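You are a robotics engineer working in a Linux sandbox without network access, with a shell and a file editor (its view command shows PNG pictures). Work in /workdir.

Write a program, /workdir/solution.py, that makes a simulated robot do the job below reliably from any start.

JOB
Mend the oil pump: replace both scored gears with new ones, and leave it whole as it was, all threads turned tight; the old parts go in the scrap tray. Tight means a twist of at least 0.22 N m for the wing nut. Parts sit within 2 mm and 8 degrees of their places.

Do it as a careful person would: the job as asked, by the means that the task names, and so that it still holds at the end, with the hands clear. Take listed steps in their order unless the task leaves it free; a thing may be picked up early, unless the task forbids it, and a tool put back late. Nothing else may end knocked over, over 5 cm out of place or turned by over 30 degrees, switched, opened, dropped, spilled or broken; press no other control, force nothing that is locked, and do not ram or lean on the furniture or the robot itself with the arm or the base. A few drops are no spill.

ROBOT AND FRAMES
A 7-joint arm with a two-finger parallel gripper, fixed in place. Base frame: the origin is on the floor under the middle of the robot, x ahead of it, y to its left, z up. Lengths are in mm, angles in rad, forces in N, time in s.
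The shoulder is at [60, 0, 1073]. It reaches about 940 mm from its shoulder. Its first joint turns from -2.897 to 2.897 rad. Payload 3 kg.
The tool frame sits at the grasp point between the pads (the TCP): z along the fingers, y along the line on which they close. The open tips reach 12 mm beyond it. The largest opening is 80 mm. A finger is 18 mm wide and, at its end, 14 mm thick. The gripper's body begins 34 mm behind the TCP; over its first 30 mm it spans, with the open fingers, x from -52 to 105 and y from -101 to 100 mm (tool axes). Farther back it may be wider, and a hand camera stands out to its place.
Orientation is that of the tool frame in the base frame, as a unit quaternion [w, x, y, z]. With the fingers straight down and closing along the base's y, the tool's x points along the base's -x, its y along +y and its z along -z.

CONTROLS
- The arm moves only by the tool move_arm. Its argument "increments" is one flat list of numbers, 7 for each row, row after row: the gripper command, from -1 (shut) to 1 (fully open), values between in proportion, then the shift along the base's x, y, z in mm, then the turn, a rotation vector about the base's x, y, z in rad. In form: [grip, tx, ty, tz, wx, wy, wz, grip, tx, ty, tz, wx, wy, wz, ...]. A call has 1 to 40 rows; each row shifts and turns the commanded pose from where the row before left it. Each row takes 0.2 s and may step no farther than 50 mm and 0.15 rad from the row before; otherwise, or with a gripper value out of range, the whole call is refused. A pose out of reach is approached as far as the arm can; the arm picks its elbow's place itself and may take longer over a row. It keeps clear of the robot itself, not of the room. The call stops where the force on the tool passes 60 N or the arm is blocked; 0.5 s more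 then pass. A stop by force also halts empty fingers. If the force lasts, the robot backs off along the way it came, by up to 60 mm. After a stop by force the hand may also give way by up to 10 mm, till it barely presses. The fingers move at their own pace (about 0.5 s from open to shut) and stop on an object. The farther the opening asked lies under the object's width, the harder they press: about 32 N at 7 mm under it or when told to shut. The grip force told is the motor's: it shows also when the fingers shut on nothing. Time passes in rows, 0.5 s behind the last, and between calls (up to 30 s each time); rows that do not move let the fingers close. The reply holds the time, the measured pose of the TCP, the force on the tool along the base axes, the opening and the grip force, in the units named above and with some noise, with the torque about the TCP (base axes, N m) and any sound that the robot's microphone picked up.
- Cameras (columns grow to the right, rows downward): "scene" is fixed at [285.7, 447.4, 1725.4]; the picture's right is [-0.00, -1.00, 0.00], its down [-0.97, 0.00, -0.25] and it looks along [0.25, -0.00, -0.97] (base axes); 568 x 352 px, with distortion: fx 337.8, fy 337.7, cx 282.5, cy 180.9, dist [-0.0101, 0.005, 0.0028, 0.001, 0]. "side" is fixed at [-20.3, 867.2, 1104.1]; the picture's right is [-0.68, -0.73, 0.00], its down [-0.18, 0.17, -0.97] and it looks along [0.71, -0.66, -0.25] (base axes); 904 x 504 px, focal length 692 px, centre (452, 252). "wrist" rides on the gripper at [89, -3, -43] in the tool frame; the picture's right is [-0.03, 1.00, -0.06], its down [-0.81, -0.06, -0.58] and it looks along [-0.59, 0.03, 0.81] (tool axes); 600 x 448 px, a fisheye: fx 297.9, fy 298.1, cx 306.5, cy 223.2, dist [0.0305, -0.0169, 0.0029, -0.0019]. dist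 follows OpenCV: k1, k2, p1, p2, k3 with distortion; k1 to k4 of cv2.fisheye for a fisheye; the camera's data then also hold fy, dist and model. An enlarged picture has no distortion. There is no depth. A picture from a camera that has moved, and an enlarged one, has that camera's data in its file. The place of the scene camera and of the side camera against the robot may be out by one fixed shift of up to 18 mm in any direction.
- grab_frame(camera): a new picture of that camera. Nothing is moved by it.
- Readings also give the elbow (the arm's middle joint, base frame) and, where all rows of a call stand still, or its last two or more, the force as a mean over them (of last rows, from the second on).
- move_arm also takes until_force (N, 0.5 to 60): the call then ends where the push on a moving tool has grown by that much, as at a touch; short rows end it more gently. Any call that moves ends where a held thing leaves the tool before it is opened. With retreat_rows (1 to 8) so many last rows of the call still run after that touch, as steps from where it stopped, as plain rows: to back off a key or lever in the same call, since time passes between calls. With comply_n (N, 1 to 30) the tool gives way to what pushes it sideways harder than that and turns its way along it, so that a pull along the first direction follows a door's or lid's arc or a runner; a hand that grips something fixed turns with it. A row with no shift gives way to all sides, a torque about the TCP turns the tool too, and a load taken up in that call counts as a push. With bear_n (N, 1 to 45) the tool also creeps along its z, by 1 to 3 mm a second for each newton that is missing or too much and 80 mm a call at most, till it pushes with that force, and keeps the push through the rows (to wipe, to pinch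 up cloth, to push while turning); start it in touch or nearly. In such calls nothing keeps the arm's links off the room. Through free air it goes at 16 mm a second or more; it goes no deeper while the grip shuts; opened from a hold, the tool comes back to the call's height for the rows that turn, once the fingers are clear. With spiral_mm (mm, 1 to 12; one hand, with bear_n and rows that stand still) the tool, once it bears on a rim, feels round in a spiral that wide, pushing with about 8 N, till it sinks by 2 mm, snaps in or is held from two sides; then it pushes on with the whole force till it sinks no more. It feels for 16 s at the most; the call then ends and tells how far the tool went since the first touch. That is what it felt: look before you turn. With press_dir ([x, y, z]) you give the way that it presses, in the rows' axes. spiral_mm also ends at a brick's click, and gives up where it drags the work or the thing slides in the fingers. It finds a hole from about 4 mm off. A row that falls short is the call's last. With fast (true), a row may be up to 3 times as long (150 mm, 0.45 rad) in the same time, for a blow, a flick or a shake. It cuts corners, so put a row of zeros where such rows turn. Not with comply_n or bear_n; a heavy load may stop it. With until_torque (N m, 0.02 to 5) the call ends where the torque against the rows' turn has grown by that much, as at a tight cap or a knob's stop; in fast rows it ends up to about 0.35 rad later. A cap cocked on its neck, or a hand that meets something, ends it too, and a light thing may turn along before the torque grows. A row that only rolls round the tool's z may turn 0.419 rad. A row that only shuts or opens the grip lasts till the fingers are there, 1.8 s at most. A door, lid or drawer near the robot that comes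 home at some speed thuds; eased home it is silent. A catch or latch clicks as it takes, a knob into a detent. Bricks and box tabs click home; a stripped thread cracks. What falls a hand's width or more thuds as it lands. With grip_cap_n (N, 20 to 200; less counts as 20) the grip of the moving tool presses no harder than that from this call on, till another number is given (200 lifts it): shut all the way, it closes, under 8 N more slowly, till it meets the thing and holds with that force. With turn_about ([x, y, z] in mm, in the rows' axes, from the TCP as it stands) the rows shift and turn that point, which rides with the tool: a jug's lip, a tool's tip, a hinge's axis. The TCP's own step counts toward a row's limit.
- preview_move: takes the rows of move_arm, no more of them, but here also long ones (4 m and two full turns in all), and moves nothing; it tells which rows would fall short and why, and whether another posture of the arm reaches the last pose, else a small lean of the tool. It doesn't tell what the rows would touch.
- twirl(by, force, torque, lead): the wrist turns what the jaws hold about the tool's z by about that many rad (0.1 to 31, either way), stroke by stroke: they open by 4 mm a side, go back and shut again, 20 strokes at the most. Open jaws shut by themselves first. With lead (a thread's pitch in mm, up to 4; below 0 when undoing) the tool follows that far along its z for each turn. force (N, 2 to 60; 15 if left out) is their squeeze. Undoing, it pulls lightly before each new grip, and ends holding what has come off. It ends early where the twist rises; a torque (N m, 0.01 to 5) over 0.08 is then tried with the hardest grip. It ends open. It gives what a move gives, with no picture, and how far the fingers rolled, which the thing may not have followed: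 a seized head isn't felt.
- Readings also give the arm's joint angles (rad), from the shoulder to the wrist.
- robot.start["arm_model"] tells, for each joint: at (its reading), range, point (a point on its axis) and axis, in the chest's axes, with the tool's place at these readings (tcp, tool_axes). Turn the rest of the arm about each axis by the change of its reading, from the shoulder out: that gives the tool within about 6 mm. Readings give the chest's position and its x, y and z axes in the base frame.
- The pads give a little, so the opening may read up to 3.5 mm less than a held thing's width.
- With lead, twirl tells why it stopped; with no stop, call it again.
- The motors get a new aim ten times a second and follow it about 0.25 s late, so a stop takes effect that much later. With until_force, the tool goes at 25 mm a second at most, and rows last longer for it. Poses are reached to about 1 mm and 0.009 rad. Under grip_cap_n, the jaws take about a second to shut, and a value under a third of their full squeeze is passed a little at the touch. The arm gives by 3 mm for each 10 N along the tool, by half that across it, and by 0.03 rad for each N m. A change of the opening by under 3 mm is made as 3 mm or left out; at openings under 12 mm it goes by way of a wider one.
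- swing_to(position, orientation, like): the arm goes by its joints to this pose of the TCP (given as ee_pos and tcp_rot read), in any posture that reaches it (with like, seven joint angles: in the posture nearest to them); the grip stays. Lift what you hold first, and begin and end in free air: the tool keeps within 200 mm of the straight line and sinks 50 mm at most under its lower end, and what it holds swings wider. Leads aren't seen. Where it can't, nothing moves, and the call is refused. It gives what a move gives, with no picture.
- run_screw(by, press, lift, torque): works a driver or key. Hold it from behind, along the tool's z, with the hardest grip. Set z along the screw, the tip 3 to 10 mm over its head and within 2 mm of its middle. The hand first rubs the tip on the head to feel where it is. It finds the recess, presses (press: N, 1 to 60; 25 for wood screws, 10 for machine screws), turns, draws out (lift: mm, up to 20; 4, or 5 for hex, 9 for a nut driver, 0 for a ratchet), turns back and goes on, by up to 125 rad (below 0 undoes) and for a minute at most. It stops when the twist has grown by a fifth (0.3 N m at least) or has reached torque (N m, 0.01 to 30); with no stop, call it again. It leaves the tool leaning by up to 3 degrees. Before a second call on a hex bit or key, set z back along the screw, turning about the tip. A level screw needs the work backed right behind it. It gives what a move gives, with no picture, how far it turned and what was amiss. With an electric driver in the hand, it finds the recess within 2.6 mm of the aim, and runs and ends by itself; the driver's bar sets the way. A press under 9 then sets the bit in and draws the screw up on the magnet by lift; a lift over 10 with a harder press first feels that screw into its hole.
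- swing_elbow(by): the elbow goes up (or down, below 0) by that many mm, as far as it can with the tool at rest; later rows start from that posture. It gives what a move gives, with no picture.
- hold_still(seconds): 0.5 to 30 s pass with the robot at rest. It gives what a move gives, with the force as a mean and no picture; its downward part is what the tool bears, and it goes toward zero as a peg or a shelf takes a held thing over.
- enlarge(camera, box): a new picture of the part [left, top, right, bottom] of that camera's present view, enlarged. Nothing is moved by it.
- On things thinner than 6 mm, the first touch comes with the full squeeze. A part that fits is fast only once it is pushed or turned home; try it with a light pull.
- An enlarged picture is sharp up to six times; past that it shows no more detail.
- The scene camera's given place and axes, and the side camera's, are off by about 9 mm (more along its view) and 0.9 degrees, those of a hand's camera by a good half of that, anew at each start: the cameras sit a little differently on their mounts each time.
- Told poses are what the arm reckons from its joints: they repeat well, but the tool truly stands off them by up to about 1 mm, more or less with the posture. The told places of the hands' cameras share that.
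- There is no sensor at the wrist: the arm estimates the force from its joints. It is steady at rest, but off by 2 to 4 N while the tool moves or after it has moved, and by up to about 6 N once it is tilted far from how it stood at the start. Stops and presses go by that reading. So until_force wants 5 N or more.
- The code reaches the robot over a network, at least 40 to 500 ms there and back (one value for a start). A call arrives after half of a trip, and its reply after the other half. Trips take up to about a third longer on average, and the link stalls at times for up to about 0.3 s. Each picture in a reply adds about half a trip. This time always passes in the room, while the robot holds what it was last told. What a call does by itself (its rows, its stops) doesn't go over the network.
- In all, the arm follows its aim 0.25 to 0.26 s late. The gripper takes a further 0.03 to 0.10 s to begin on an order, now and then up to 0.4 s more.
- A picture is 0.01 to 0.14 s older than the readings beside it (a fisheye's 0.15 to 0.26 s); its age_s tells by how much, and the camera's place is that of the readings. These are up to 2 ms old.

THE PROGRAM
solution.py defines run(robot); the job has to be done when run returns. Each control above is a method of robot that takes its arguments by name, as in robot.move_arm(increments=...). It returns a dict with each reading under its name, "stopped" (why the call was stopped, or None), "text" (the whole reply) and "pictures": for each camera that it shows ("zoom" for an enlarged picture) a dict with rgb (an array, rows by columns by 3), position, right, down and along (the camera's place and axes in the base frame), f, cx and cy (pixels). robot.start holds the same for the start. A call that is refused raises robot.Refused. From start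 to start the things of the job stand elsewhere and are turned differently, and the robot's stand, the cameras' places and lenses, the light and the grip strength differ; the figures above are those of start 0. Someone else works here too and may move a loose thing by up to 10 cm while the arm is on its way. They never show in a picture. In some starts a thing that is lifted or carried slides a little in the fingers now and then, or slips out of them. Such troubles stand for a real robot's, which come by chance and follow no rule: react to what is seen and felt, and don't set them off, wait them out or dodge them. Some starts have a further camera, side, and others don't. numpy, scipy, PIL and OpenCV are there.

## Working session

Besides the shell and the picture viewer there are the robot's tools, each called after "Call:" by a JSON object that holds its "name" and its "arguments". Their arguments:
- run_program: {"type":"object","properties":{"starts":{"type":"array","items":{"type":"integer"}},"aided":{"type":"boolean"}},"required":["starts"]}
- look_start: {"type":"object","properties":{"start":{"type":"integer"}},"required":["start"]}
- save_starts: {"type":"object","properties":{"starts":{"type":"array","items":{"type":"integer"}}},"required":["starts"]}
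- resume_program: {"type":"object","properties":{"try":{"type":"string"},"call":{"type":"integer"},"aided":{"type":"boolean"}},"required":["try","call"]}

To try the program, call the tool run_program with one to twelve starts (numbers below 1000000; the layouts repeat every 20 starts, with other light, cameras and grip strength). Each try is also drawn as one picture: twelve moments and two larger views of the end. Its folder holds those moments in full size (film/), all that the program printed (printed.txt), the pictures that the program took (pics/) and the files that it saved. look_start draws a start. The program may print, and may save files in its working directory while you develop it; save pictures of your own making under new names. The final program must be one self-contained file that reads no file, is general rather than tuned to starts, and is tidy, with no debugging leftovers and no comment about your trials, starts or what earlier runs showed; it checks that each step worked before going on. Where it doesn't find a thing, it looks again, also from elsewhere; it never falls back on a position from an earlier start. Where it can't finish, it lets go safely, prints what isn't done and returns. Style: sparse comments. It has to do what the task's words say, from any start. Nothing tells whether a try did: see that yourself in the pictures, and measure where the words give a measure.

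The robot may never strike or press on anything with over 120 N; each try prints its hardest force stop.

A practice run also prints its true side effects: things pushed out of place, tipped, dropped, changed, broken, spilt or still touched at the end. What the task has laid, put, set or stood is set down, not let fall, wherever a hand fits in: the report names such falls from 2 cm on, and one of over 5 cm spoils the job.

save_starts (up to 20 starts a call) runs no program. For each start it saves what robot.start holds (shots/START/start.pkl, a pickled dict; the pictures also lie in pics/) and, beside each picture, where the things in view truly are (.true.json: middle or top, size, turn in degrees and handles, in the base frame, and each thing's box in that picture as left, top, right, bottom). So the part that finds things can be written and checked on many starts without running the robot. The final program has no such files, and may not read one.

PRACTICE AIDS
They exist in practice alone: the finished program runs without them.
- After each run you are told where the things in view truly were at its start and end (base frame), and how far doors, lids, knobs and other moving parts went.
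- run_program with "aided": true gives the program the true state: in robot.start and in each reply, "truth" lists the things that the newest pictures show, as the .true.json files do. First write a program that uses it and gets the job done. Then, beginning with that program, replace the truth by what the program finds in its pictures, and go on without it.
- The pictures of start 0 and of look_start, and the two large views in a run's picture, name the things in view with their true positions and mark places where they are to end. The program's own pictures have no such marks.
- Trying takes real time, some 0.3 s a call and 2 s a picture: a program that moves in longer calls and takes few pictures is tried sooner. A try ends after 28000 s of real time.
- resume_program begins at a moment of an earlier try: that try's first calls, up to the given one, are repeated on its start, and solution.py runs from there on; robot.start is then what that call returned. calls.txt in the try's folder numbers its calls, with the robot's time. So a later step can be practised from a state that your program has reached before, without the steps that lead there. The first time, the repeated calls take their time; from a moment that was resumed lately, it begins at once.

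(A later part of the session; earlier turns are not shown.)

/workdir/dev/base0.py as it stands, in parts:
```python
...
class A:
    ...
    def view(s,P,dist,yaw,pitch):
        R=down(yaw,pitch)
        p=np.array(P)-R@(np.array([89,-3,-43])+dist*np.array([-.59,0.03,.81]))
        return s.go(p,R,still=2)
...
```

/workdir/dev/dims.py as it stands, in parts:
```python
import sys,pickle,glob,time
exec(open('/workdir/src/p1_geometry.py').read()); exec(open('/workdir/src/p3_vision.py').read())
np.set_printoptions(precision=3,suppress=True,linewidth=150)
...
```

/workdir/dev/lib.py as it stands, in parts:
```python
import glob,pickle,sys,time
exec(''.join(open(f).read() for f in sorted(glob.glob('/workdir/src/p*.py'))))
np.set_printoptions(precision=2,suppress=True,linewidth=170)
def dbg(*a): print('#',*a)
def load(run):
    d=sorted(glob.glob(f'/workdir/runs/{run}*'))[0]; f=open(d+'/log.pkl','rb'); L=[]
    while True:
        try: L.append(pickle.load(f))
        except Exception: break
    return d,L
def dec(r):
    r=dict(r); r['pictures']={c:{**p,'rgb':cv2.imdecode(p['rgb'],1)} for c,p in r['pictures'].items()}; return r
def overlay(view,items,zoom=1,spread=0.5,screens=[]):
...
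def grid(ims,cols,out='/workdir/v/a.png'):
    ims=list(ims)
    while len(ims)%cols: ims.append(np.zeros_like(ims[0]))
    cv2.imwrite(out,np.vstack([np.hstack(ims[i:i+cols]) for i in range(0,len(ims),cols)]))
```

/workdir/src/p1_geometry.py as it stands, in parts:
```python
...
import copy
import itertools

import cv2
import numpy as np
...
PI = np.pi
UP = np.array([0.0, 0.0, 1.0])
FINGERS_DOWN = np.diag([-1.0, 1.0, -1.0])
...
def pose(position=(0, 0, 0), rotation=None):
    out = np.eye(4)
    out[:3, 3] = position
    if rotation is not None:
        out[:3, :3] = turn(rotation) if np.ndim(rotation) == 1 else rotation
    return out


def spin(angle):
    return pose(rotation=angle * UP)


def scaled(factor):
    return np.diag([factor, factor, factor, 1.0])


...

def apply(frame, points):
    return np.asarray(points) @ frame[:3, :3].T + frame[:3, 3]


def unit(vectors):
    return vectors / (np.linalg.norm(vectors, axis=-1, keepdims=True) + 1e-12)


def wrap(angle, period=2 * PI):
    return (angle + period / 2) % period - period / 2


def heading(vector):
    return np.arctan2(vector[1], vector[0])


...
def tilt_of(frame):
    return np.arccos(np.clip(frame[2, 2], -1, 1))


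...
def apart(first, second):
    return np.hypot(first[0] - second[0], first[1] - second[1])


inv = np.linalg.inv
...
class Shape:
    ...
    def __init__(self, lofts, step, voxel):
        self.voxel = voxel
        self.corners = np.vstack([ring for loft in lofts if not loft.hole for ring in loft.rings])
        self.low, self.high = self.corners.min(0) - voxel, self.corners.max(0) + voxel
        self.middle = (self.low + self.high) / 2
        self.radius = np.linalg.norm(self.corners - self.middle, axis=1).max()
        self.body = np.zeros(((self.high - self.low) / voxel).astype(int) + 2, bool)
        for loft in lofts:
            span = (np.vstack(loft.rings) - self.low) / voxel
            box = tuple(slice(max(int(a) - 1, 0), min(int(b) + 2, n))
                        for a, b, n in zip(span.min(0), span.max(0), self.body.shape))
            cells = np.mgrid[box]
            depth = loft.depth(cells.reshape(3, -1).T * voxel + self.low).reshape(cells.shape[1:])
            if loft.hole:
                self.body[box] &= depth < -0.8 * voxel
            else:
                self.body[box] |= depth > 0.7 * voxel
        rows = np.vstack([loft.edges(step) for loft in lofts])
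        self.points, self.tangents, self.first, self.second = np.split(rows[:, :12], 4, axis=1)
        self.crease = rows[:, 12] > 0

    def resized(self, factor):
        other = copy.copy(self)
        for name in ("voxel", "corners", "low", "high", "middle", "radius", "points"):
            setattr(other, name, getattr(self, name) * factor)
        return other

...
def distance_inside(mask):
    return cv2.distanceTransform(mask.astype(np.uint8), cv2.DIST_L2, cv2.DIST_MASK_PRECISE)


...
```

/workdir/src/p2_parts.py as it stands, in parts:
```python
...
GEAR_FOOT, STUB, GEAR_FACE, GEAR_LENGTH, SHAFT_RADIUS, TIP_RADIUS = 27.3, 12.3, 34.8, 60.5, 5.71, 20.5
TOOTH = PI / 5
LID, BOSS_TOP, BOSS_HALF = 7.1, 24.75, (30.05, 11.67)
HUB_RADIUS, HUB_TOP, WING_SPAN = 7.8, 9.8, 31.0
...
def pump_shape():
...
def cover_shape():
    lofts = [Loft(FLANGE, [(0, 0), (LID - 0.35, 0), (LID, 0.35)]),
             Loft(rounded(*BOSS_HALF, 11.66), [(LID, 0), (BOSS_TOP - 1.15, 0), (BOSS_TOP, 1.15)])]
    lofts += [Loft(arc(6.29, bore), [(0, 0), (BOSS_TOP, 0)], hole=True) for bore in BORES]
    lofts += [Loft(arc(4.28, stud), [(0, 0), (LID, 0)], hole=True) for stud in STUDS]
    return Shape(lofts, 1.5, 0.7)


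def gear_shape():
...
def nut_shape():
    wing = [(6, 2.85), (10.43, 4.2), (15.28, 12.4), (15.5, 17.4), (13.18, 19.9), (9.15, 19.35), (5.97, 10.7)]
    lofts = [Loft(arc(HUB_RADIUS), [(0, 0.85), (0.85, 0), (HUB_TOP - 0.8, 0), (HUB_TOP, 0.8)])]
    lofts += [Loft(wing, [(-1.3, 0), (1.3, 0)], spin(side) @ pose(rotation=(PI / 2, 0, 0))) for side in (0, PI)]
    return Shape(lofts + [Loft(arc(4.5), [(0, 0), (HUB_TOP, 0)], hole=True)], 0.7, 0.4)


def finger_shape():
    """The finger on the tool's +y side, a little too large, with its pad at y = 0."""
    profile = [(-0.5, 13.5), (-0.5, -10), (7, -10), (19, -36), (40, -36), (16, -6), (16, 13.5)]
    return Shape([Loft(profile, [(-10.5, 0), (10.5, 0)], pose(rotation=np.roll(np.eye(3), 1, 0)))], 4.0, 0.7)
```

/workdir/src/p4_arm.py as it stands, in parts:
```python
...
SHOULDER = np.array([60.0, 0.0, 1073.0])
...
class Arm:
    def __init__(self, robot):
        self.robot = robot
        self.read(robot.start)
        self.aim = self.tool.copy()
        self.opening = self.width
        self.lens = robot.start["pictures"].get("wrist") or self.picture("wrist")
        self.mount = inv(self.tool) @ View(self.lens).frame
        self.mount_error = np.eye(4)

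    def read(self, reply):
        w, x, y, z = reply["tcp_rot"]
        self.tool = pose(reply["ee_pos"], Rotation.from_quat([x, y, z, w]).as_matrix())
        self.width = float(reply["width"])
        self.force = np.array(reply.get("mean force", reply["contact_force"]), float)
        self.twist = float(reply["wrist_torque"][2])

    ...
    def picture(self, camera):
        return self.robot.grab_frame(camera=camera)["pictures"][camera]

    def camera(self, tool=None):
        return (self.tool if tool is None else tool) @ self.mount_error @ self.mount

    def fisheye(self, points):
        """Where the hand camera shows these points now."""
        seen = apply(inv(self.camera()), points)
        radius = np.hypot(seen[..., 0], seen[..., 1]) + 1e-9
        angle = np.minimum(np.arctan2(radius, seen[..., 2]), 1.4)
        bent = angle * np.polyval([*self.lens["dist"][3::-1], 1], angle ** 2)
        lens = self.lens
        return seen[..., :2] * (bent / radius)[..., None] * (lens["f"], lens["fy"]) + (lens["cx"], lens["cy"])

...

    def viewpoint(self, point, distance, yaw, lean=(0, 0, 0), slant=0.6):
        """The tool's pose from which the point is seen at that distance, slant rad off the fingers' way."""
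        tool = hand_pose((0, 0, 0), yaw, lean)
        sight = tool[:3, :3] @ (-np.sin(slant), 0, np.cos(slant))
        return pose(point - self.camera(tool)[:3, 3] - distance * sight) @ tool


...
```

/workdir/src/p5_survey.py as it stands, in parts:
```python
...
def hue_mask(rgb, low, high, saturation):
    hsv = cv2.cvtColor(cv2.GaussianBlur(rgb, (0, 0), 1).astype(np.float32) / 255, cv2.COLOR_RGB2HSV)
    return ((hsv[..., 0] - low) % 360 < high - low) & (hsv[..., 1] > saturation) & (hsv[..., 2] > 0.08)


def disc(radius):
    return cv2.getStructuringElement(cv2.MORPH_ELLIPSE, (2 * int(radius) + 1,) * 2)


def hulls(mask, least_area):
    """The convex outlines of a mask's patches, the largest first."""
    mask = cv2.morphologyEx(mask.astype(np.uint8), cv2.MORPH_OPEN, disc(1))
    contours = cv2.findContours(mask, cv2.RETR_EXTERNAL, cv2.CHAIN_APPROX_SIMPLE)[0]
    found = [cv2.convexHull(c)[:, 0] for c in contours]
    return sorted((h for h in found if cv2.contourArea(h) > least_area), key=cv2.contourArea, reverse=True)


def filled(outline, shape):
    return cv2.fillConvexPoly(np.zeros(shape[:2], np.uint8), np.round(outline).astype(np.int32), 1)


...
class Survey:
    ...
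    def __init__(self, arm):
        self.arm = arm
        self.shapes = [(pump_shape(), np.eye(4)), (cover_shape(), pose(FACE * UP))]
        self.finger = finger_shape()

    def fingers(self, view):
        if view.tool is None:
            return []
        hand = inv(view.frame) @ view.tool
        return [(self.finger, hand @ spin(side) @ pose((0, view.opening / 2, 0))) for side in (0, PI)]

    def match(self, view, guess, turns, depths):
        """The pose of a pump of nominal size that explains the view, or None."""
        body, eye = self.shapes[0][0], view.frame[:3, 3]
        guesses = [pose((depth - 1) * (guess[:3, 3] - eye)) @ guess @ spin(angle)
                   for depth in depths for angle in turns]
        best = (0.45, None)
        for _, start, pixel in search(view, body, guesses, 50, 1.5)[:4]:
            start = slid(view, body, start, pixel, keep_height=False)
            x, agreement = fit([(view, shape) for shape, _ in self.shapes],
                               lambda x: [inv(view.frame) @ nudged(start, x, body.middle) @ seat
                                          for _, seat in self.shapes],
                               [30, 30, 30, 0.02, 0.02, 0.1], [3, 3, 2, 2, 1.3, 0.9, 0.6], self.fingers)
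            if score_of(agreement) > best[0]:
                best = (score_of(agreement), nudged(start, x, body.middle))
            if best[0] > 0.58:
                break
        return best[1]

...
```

View /workdir/v/a.png

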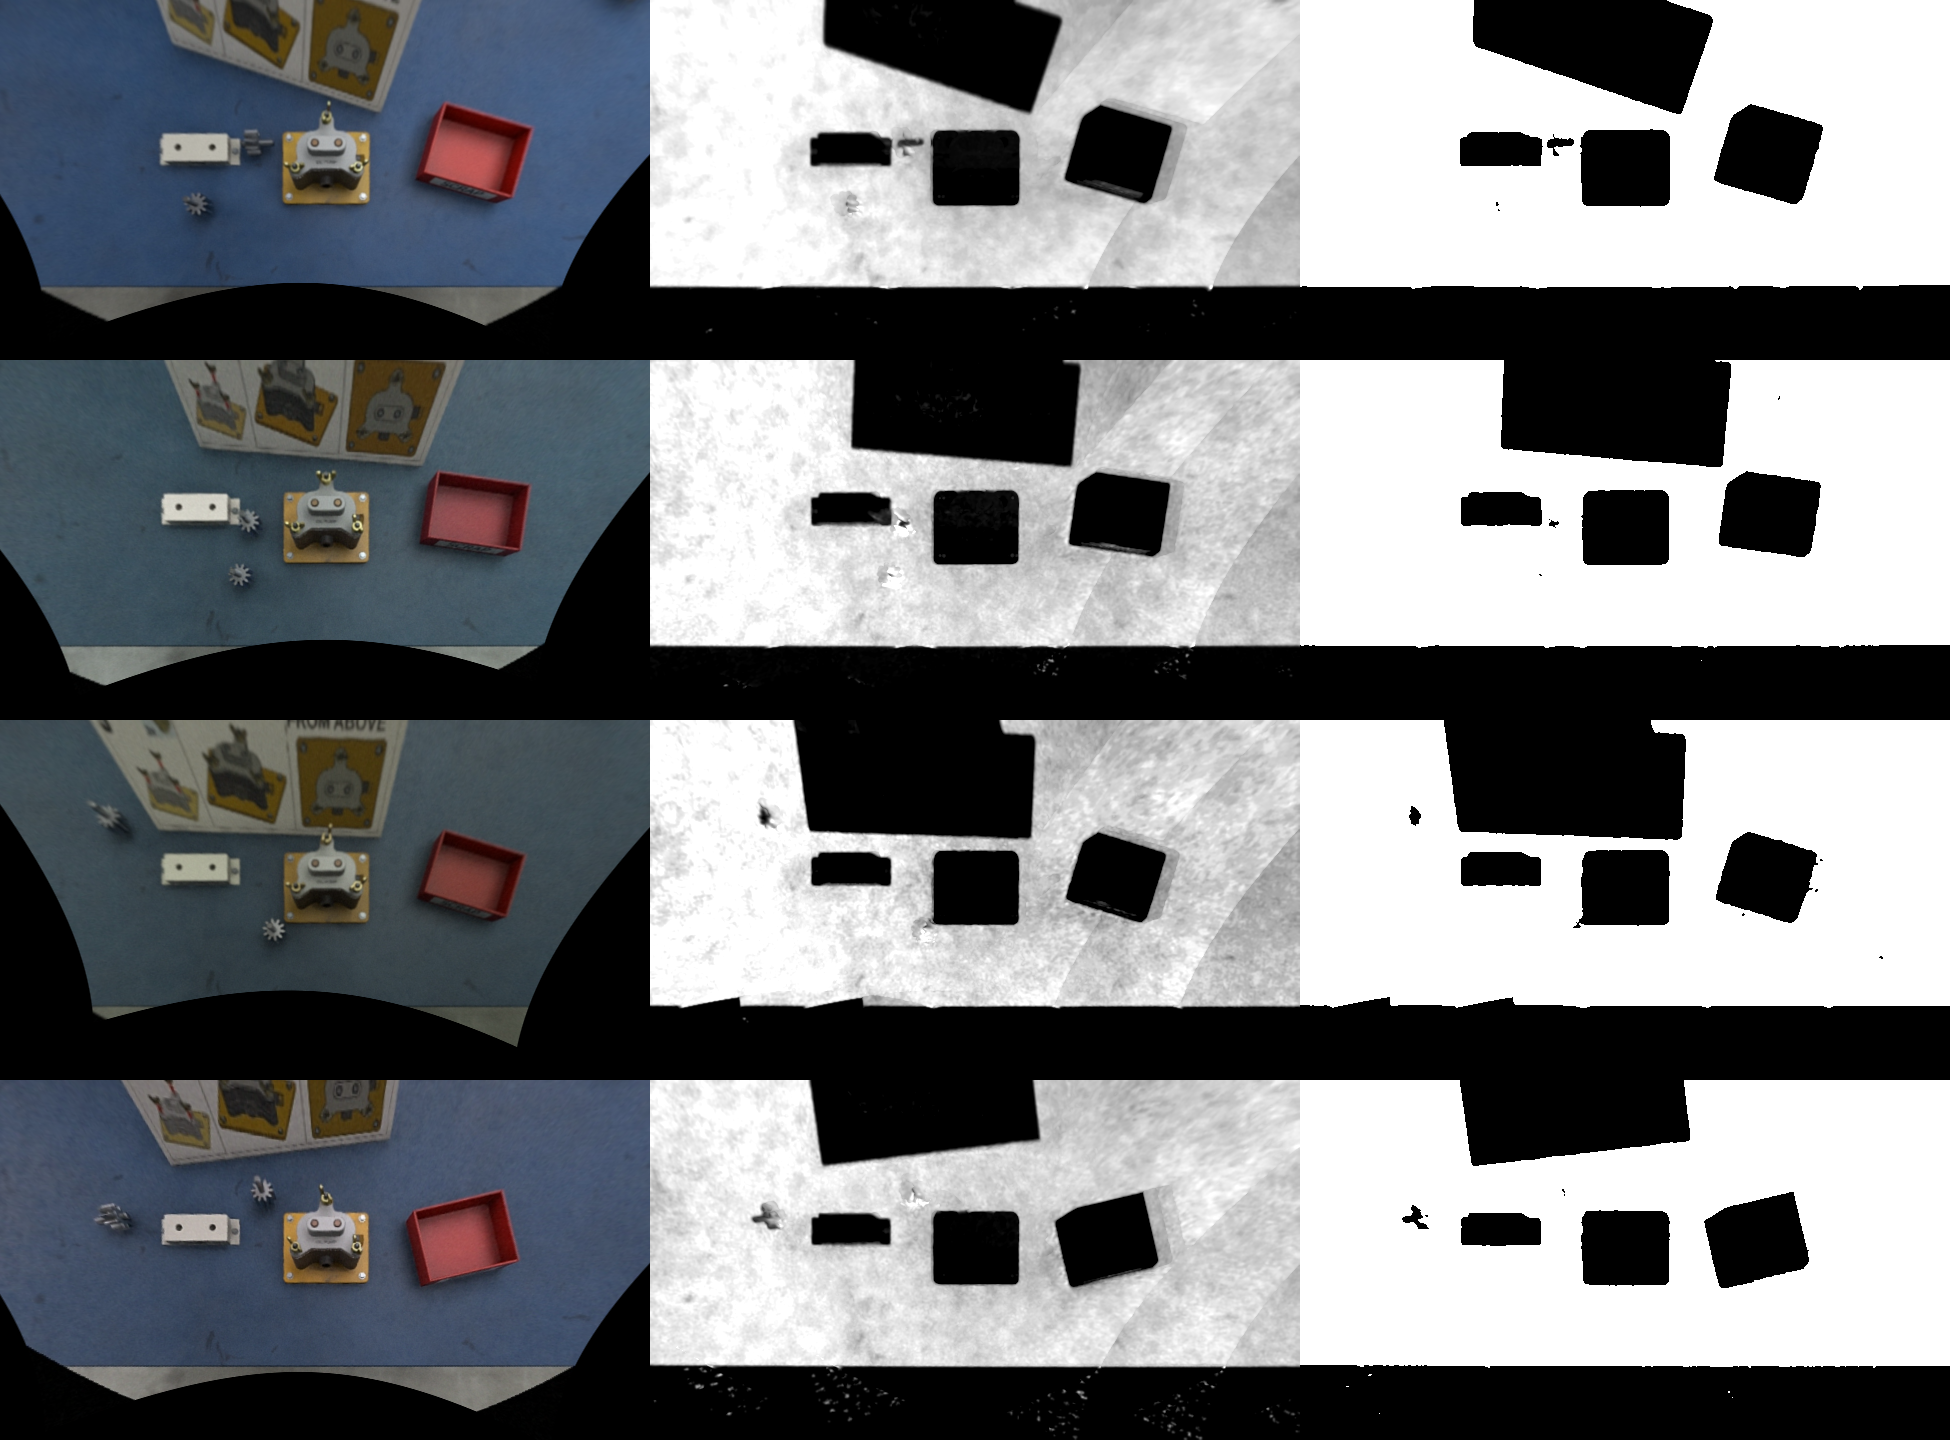

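```bash
cd /workdir && python3 - <<'E'
import re
def sub(f,a,b):
    s=open(f).read(); assert s.count(a)==1,(f,a,s.count(a)); open(f,'w').write(s.replace(a,b))
sub('src/p1_geometry.py','''import itertools
''','''import itertools
from collections import namedtuple
''')
sub('src/p1_geometry.py','''        self.crease = rows[:, 12] > 0
''','''        self.crease = rows[:, 12] > 0
        every = max(int(1.6 / voxel), 1)
        self.bulk = np.vstack([self.points, np.argwhere(self.body[::every, ::every, ::every]) * every * voxel + self.low])
''')
sub('src/p1_geometry.py','"radius", "points"):','"radius", "points", "bulk"):')
sub('src/p1_geometry.py','''def scaled(factor):''','''def tipped(angle):
    return pose(rotation=(0, angle, 0))


def scaled(factor):''')
sub('src/p1_geometry.py','''def apply(frame, points):''','''def backed(tool, distance):
    return tool @ pose((0, 0, -distance))


def apply(frame, points):''')
sub('src/p4_arm.py','''    def fisheye(self, points):
        """Where the hand camera shows these points now."""
        seen = apply(inv(self.camera()), points)''','''    def fisheye(self, points, tool=None):
        """Where the hand camera shows these points."""
        seen = apply(inv(self.camera(tool)), points)''')
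sub('src/p4_arm.py','''        self.mount_error = np.eye(4)
''','''        self.mount_error = np.eye(4)
        self.finger = finger_shape()
''')
sub('src/p4_arm.py','''    def viewpoint(self''','''    def fingers(self, view):
        """The fingers as screens in a view."""
        if view.tool is None:
            return []
        hand = inv(view.frame) @ view.tool
        return [(self.finger, hand @ spin(side) @ pose((0, view.opening / 2, 0))) for side in (0, PI)]

    def viewpoint(self''')
sub('src/p5_survey.py','''        self.finger = finger_shape()

    def fingers(self, view):
        if view.tool is None:
            return []
        hand = inv(view.frame) @ view.tool
        return [(self.finger, hand @ spin(side) @ pose((0, view.opening / 2, 0))) for side in (0, PI)]
''','')
s=open('src/p5_survey.py').read().replace('self.fingers','self.arm.fingers'); open('src/p5_survey.py','w').write(s)
E
cat > dev/sub.py <<'E'
import glob
def sub(a,b):
    hits=[f for f in sorted(glob.glob('/workdir/src/p*.py')) if a in open(f).read()]
    assert len(hits)==1 and open(hits[0]).read().count(a)==1,(hits,a)
    s=open(hits[0]).read(); open(hits[0],'w').write(s.replace(a,b))
E
cat > /tmp/a.py <<'E'
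exec(open('/workdir/dev/lib.py').read())
from scipy.spatial import ConvexHull
for name,sh in (('nut',nut_shape()),('gear',gear_shape()),('cover',cover_shape())):
    com=np.argwhere(sh.body).mean(0)*sh.voxel+sh.low; print(name,com,len(sh.bulk))
    if name!='cover': com[:2]=0
    H=ConvexHull(sh.corners); res=[]
    for eq,si in zip(H.equations,H.simplices):
        n=eq[:3]; d=-(eq[3]+n@com); p=com+n*d; A=sh.corners[si]
        w=np.linalg.lstsq(np.vstack([A.T,np.ones(3)]),np.r_[p,1],rcond=None)[0]
        if w.min()>-1e-6:
            per={'nut':180,'gear':36,'cover':360}[name]
            res.append((round(np.degrees(np.arccos(-n[2]))),round(abs(np.degrees(wrap(heading(n),np.radians(per))))),round(d,1)))
    print(sorted(set((a,b,float(c)) for a,b,c in res)))
print(len(pump_shape().bulk))
E
python3 /tmp/a.py
```

```text
nut [-0.04  0.03  7.12] 1495
[(0, 0, 7.1), (45, 5, 9.9), (45, 15, 9.9), (45, 25, 9.9), (45, 35, 9.9), (45, 45, 9.9), (45, 55, 9.9), (45, 65, 9.9), (45, 75, 9.9), (45, 85, 9.9), (52, 0, 10.0), (52, 15, 10.0), (90, 65, 7.8), (90, 75, 7.8), (90, 85, 7.8), (106, 75, 8.0), (121, 90, 7.7), (133, 0, 18.4), (180, 0, 12.8)]
gear [-0.03  0.   25.41] 9528
[(0, 0, 25.4), (37, 0, 22.8), (39, 18, 22.5), (90, 0, 20.5), (90, 18, 19.7), (120, 18, 21.7), (122, 0, 22.4), (180, 0, 35.1)]
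cover [ 0.02 -0.92  7.01] 23418
[(0, 180, 7.0), (180, 180, 17.7)]
468495
```

```bash
cd /workdir && python3 - <<'E'
exec(open('dev/sub.py').read())
sub("every = max(int(1.6 / voxel), 1)","every = round(1.6 / voxel)")
sub("        self.bulk = np.vstack([self.points, np.argwhere(self.body[::every, ::every, ::every]) * every * voxel + self.low])",
"        inner = np.argwhere(self.body[::every, ::every, ::every]) * every * voxel + self.low\n        self.bulk = np.vstack([self.points, inner])")
E
cat >> src/p2_parts.py <<'E'

def block(low, high, step):
    axes = [np.linspace(a, b, int((b - a) / step) + 2) for a, b in zip(low, high)]
    points = np.stack(np.meshgrid(*axes), -1).reshape(-1, 3)
    return points[np.any((points == low) | (points == high), axis=1)]


HAND = np.vstack([block((-23, -105, -115), (23, 105, -34), 9), block((-54, -19, -88), (-28, 19, -46), 9),
                  block((76, -22, -88), (104, 22, -50), 9), block((-60, -60, -270), (60, 60, -125), 25)])
FINGER = np.vstack([block((-9, 0, -8), (9, 14, 12), 4), block((-10, 12, -36), (10, 27, -18), 6)])

Grasp = namedtuple("Grasp", "frame width opening cost")
Kind = namedtuple("Kind", "shape period rests grasps cell")


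def grasp_family(height, backs, turns, pitches, width, play, cost):
    """Tool poses round a point on the part's axis; the less they are pitched, the cheaper."""
    return [Grasp(backed(pose(height * UP) @ spin(angle) @ tipped(pitch) @ pose(rotation=FINGERS_DOWN), back),
                  width, width + play, cost + 3 * abs(pitch) + 0.03 * abs(back - backs[0]))
            for angle in np.radians(turns) for back in backs
            for pitch in np.radians(sorted({sign * p for p in pitches for sign in (-1, 1)}))]


def rest_poses(shape, attitudes):
    """The ways a part can lie, as poses with its middle over the origin and its lowest point at 0."""
    frames = [tipped(tilt) @ spin(phase) for tilt, phase in np.radians(attitudes)]
    return [pose(-np.r_[apply(f, shape.middle)[:2], apply(f, shape.corners)[:, 2].min()]) @ f for f in frames]


def gear_kind(size):
    shape, turns = gear_shape().resized(size), range(0, 360, 18)
    shaft = 2 * SHAFT_RADIUS * size
    grasps = (grasp_family(GEAR_FACE * size + 14.5, [0], turns, [0], shaft, 11, 0)
              + grasp_family(GEAR_FACE * size + 17, [0, 4], turns, [25, 40, 55, 70], shaft, 11, 0)
              + grasp_family(24 * size, [0, 4], turns, [60, 75, 90, 105, 120], 2 * TIP_RADIUS * size, 10, 0.8))
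    return Kind(shape, TOOTH, rest_poses(shape, [(0, 0), (41, 18), (90, 18), (119, 18)]), grasps, 1.0)


def cover_kind(size):
    shape = cover_shape().resized(size)
    grasps = grasp_family(LID * size + 14.5, [0], [0, 180], [0], 2 * BOSS_HALF[1] * size, 14, 0)
    return Kind(shape, 2 * PI, rest_poses(shape, [(0, 0)]), grasps, 2.0)


def nut_kind(size):
    shape, hub = nut_shape().resized(size), 2 * HUB_RADIUS * size - 1
    grasps = (grasp_family(6.5, [8.5], [0, 180], [0], hub, 11, 0)
              + grasp_family(6.5, [8.5], [-28, 28, 152, 208], [0], hub, 11, 0.6)
              + grasp_family(14.5 * size, [0, 3, 6, 8], [90, 270], range(0, 140, 15), WING_SPAN * size, 9, 1.2))
    rests = rest_poses(shape, [(0, 0), (90, 90), (90, 66), (90, 114), (121, 90)])
    return Kind(shape, PI, rests, grasps, 0.7)


class Part:
    def __init__(self, name, kind, place=None, seat=None):
        self.name, self.kind, self.shape = name, kind, kind.shape
        self.pose, self.seat = place, seat

    @property
    def middle(self):
        return apply(self.pose, self.shape.middle)

    def twins(self, frame):
        """All the poses that look the same as this one."""
        return [frame @ spin(angle) for angle in np.arange(0, 2 * PI - 0.01, self.kind.period)]

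    def over_seat(self):
        """Its height over its seat, or infinity if it is not in line with it."""
        if self.seat is None or apart(self.pose[:3, 3], self.seat[:3, 3]) > 2.5 or tilt_of(self.pose) > 0.14:
            return np.inf
        return self.pose[2, 3] - self.seat[2, 3]

E
cat > src/p6_bench.py <<'E'

# ---------------------------------------------------------------- the bench

CELL = 2.0
PLAN = np.stack(np.meshgrid(np.arange(-650, 650, CELL), np.arange(-340, 380, CELL), [0.0]), -1)[:, :, 0]
TRAY_RIM, TRAY_FLOOR, TRAY_WALL = 36.0, 4.0, 7.0
CLUTTER_HEIGHT, LEAFLET_HEIGHT, LEAFLET_SLOPE = 20.0, 290.0, 1.9


def grown(plan, distance):
    return cv2.dilate(plan.astype(np.uint8 if plan.dtype == bool else np.float32), disc(distance / CELL))


def opened(mask, distance):
    return cv2.morphologyEx(mask.astype(np.uint8), cv2.MORPH_OPEN, disc(distance / CELL)) > 0


def peaks(merit, spacing, count):
    """The best cells of a plan that lie some way apart; cells of no merit are left out."""
    merit, found = merit.astype(np.float32), []
    while len(found) < count and merit.max() > 0:
        col, row = cv2.minMaxLoc(merit)[3]
        found.append((row, col))
        cv2.circle(merit, (col, row), int(spacing / CELL), 0, -1)
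    return found


class Bench:
    """A plan of the bench in the pump's frame: where it is free, and how high the rest stands."""

    def __init__(self, arm, pump, size):
        self.arm, self.pump, self.level = arm, pump, pump[2, 3]
        self.housing = pump_shape().resized(size)
        self.world = apply(pump, PLAN)
        self.fixed = self.stamped(np.zeros(PLAN.shape[:2], np.float32), self.housing, pump)
        self.clutter = np.zeros(PLAN.shape[:2], bool)
        self.leaflet = np.zeros_like(self.fixed)
        self.parts, self.snaps = [], []
        self.tray, self.tray_half = None, None

    def cells(self, points):
        index = np.round((apply(inv(self.pump), points)[..., :2] - PLAN[0, 0, :2]) / CELL).astype(int)
        return np.clip(index[..., 1], 0, PLAN.shape[0] - 1), np.clip(index[..., 0], 0, PLAN.shape[1] - 1)

    def stamped(self, heights, shape, frame):
        points = apply(frame, shape.bulk)
        np.maximum.at(heights, self.cells(points), (points[:, 2] - self.level).astype(np.float32))
        return heights

    def snap(self):
        return np.ascontiguousarray(self.arm.picture("wrist")["rgb"], np.uint8), self.arm.tool

    def flatten(self, snap, height):
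        """A picture laid out on the plan at that height, and the cells that it covers."""
        rgb, tool = snap
        points = self.world + height * UP
        pixels = self.arm.fisheye(points, tool).astype(np.float32)
        covered = unit(apply(inv(self.arm.camera(tool)), points))[..., 2] > 0.5
        covered &= np.all((pixels > 2) & (pixels < np.array(rgb.shape[1::-1]) - 3), axis=-1)
        return cv2.remap(rgb, pixels, None, cv2.INTER_LINEAR, borderMode=cv2.BORDER_REPLICATE), covered

    def strangeness(self, height):
        """For each picture of the last scan, from 0 where the blue top shows to 1 where it does not."""
        layers = []
        for snap in self.snaps:
            rgb, covered = self.flatten(snap, height)
            colour = cv2.GaussianBlur(rgb.astype(np.float32), (0, 0), 0.8) + 4
            blue = np.log(colour[..., 2] / colour[..., 0])
            usual = np.median(blue[covered & (np.abs(PLAN[..., 1] + 60) < 150)])
            layers.append(np.where(covered, np.clip((usual - blue) / 0.4, 0, 1), 1).astype(np.float32))
        return np.array(layers)

    def digest(self, snaps):
        self.snaps = snaps
        for snap in snaps:
            self.see_tray(snap)
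        self.clutter = opened((self.strangeness(0).min(0) > 0.5) & (grown(self.fixed, 4) == 0)
                              & (self.depth_in_tray(self.world) < -14), 8)
        self.leaflet[:] = 0
        for hull in hulls(self.clutter & (PLAN[..., 1] > 75), 3000):
            sides = np.roll(hull, -1, 0) - hull
            front = np.argmax(sides[:, 0])
            inward = unit(np.array([-sides[front, 1], sides[front, 0]]))
            behind = (PLAN[..., :2] - PLAN[hull[front, 1], hull[front, 0], :2]) @ inward
            wedge = np.clip(LEAFLET_SLOPE * (behind + 6), 0, LEAFLET_HEIGHT)
            self.leaflet[:] = np.maximum(self.leaflet, wedge * grown(filled(hull, PLAN.shape), 8))

    def see_tray(self, snap):
        rgb, covered = self.flatten(snap, TRAY_RIM)
        red = hue_mask(rgb, -35, 20, 0.35) & covered & (grown(self.fixed, 10) == 0)
        for hull in hulls(red, 100 * 100 / CELL ** 2):
            centre, sides, angle = cv2.minAreaRect(hull.astype(np.float32) * CELL)
            if 110 < min(sides) and max(sides) < 210:
                self.tray = self.pump @ pose((*(PLAN[0, 0, :2] + centre), 0), np.radians(angle) * UP)
                self.tray_half = np.array(sides) / 2
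                dbg("tray", self.tray[:3, 3], sides, np.degrees(heading(self.tray[:3, 0])))
                return True
        return False

    def depth_in_tray(self, points):
        if self.tray is None:
            return np.full(np.shape(points)[:-1], -np.inf)
        return (self.tray_half - np.abs(apply(inv(self.tray), points)[..., :2])).min(-1)

    def heights(self, without=None, clutter=True):
        heights = np.maximum(self.fixed, self.leaflet)
        if clutter:
            heights = np.maximum(heights, self.clutter * np.float32(CLUTTER_HEIGHT))
        depth = self.depth_in_tray(self.world)
        heights[depth > -2] = TRAY_RIM + 2
        heights[depth > TRAY_WALL + 2] = TRAY_FLOOR
        for part in self.parts:
            if part is not without and part.pose is not None:
                self.stamped(heights, part.shape, part.pose)
        return grown(heights, CELL)

    def clearance(self, heights, tool, opening, load=()):
        finger = FINGER + (0, opening / 2, 0)
        points = apply(tool, np.vstack([HAND, finger, finger * (1, -1, 1), *load]))
        return (points[:, 2] - self.level - heights[self.cells(points)]).min()

    def free_spots(self, part, room, near):
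        """Points on the bench with that much room round them, handy for the arm and near a point."""
        space = distance_inside(self.heights(part) == 0) * CELL
        reach = np.linalg.norm((self.world - SHOULDER)[..., :2], axis=-1)
        cost = (np.linalg.norm((self.world - near)[..., :2], axis=-1) + 8 * np.maximum(room - space, 0)
                + 4 * np.maximum(np.abs(reach - 560) - 110, 0)
                + 4 * np.maximum(175 - np.linalg.norm(PLAN, axis=-1), 0))
        return [self.world[cell] for cell in peaks((5000 - cost) * (space > part.shape.radius + 5), 50, 8)]

    def tray_spots(self, part):
        depth = self.depth_in_tray(self.world)
        space = distance_inside((self.heights(part) <= TRAY_FLOOR) & (depth > 0)) * CELL
        merit = 500 + 4 * np.minimum(space, 42) - depth - 0.2 * np.linalg.norm(self.world - SHOULDER, axis=-1)
        return [self.world[cell] + TRAY_FLOOR * UP for cell in peaks(merit * (space > 26), 12, 6)]

    def odd_spots(self, part, count):
        """Points where something small stands out from the bench, the plainest first."""
        radius = part.shape.radius
        layers = self.strangeness(min(radius / 2, 20))
        large = grown(opened(layers.min(0) > 0.5, min(0.55 * radius, 20)), 5) > 0
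        known = self.stamped(np.zeros_like(self.fixed), self.housing, self.pump)
        for other in self.parts:
            if other is not part and other.pose is not None:
                self.stamped(known, other.shape, other.pose)
        known = (grown(known, 10) > 0) | (self.leaflet > 0) | (self.depth_in_tray(self.world) > -5)
        open_top = ~known & (~large | (radius > 50))
        merit = np.min([cv2.GaussianBlur(np.maximum(layer - 0.2, 0) * open_top, (0, 0), 0.4 * radius / CELL)
                        for layer in layers], 0)
        return [self.world[cell] for cell in peaks(merit * open_top - 0.01, 45, count)]

E
cat > /tmp/a.py <<'E'
exec(open('/workdir/dev/lib.py').read())
class R: pass
ims=[]
for s in (0,1,8,13):
    d,L=load(f'012_start{s}')
    pump,k,me,mount=pickle.load(open(d+'/cal.pkl','rb'))
    r=R(); r.start=dec(L[0][2]); arm=Arm(r); arm.mount_error=me
    b=Bench(arm,pump,k); snaps=[]
    for n,kw,r in L:
        if 'ee_pos' in r: arm.read(r)
        if n=='grab_frame' and kw['camera']=='wrist': snaps.append((dec(r)['pictures']['wrist']['rgb'],arm.tool))
    t=time.time(); b.digest(snaps); t1=time.time(); H=b.heights(); t2=time.time(); g=Part('g',gear_kind(k)); 
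    im=b.flatten(snaps[0],20)[0][:,:,::-1].copy()
    t3=time.time(); sp=b.odd_spots(g,8); print(t1-t,t2-t1,time.time()-t3)
    for i,p in enumerate(sp): r_,c_=b.cells(p); cv2.putText(im,str(i),(int(c_),int(r_)),0,.5,(0,255,0),1); cv2.circle(im,(int(c_),int(r_)),2,(0,255,0),-1)
    h=cv2.applyColorMap((np.sqrt(np.maximum(H,0)/300)*255).astype(np.uint8),cv2.COLORMAP_TURBO)
    for L_ in (b.free_spots(g,60,pump[:3,3]),b.tray_spots(g)):
      for i,p in enumerate(L_): r_,c_=b.cells(p); cv2.circle(h,(int(c_),int(r_)),4 if i==0 else 1,(255,255,255),-1)
    ims+=[im,h]
grid(ims,2)
E
python3 /tmp/a.py
```

```text
# tray [800.25 145.6  739.14] (149.1735382080078, 180.217041015625) 24.89250969947168
# tray [791.77 157.21 739.14] (156.1675567626953, 195.24734497070312) 24.693565607674806
# tray [806.04 141.93 739.14] (144.5032958984375, 169.22817993164062) 24.89250969947168
0.17388582229614258 0.011712074279785156 0.10424137115478516
# tray [912.63 132.86 738.2 ] (133.5017852783203, 183.56494140625) 31.67042097776595
# tray [889.44 166.41 738.2 ] (136.613037109375, 146.2296905517578) 31.67042097776595
# tray [917.96 126.92 738.2 ] (130.794677734375, 170.5093536376953) 31.37355360716048
0.18129420280456543 0.01332402229309082 0.10797667503356934
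# tray [721.12 237.43 734.85] (133.78993225097656, 166.3787841796875) 30.126612492034415
# tray [727.07 233.13 734.85] (128.221435546875, 157.04183959960938) 30.044413395354717
0.17352700233459473 0.012216329574584961 0.10119223594665527
# tray [729.14 244.19 733.57] (186.75242614746094, 136.79010009765625) -25.36725814417885
# tray [720.97 250.03 733.57] (208.6354217529297, 135.35630798339844) -25.907768321791156
# tray [736.23 235.85 733.57] (168.99034118652344, 141.9370574951172) -26.011003566542133
0.19034743309020996 0.012298583984375 0.09953761100769043
```

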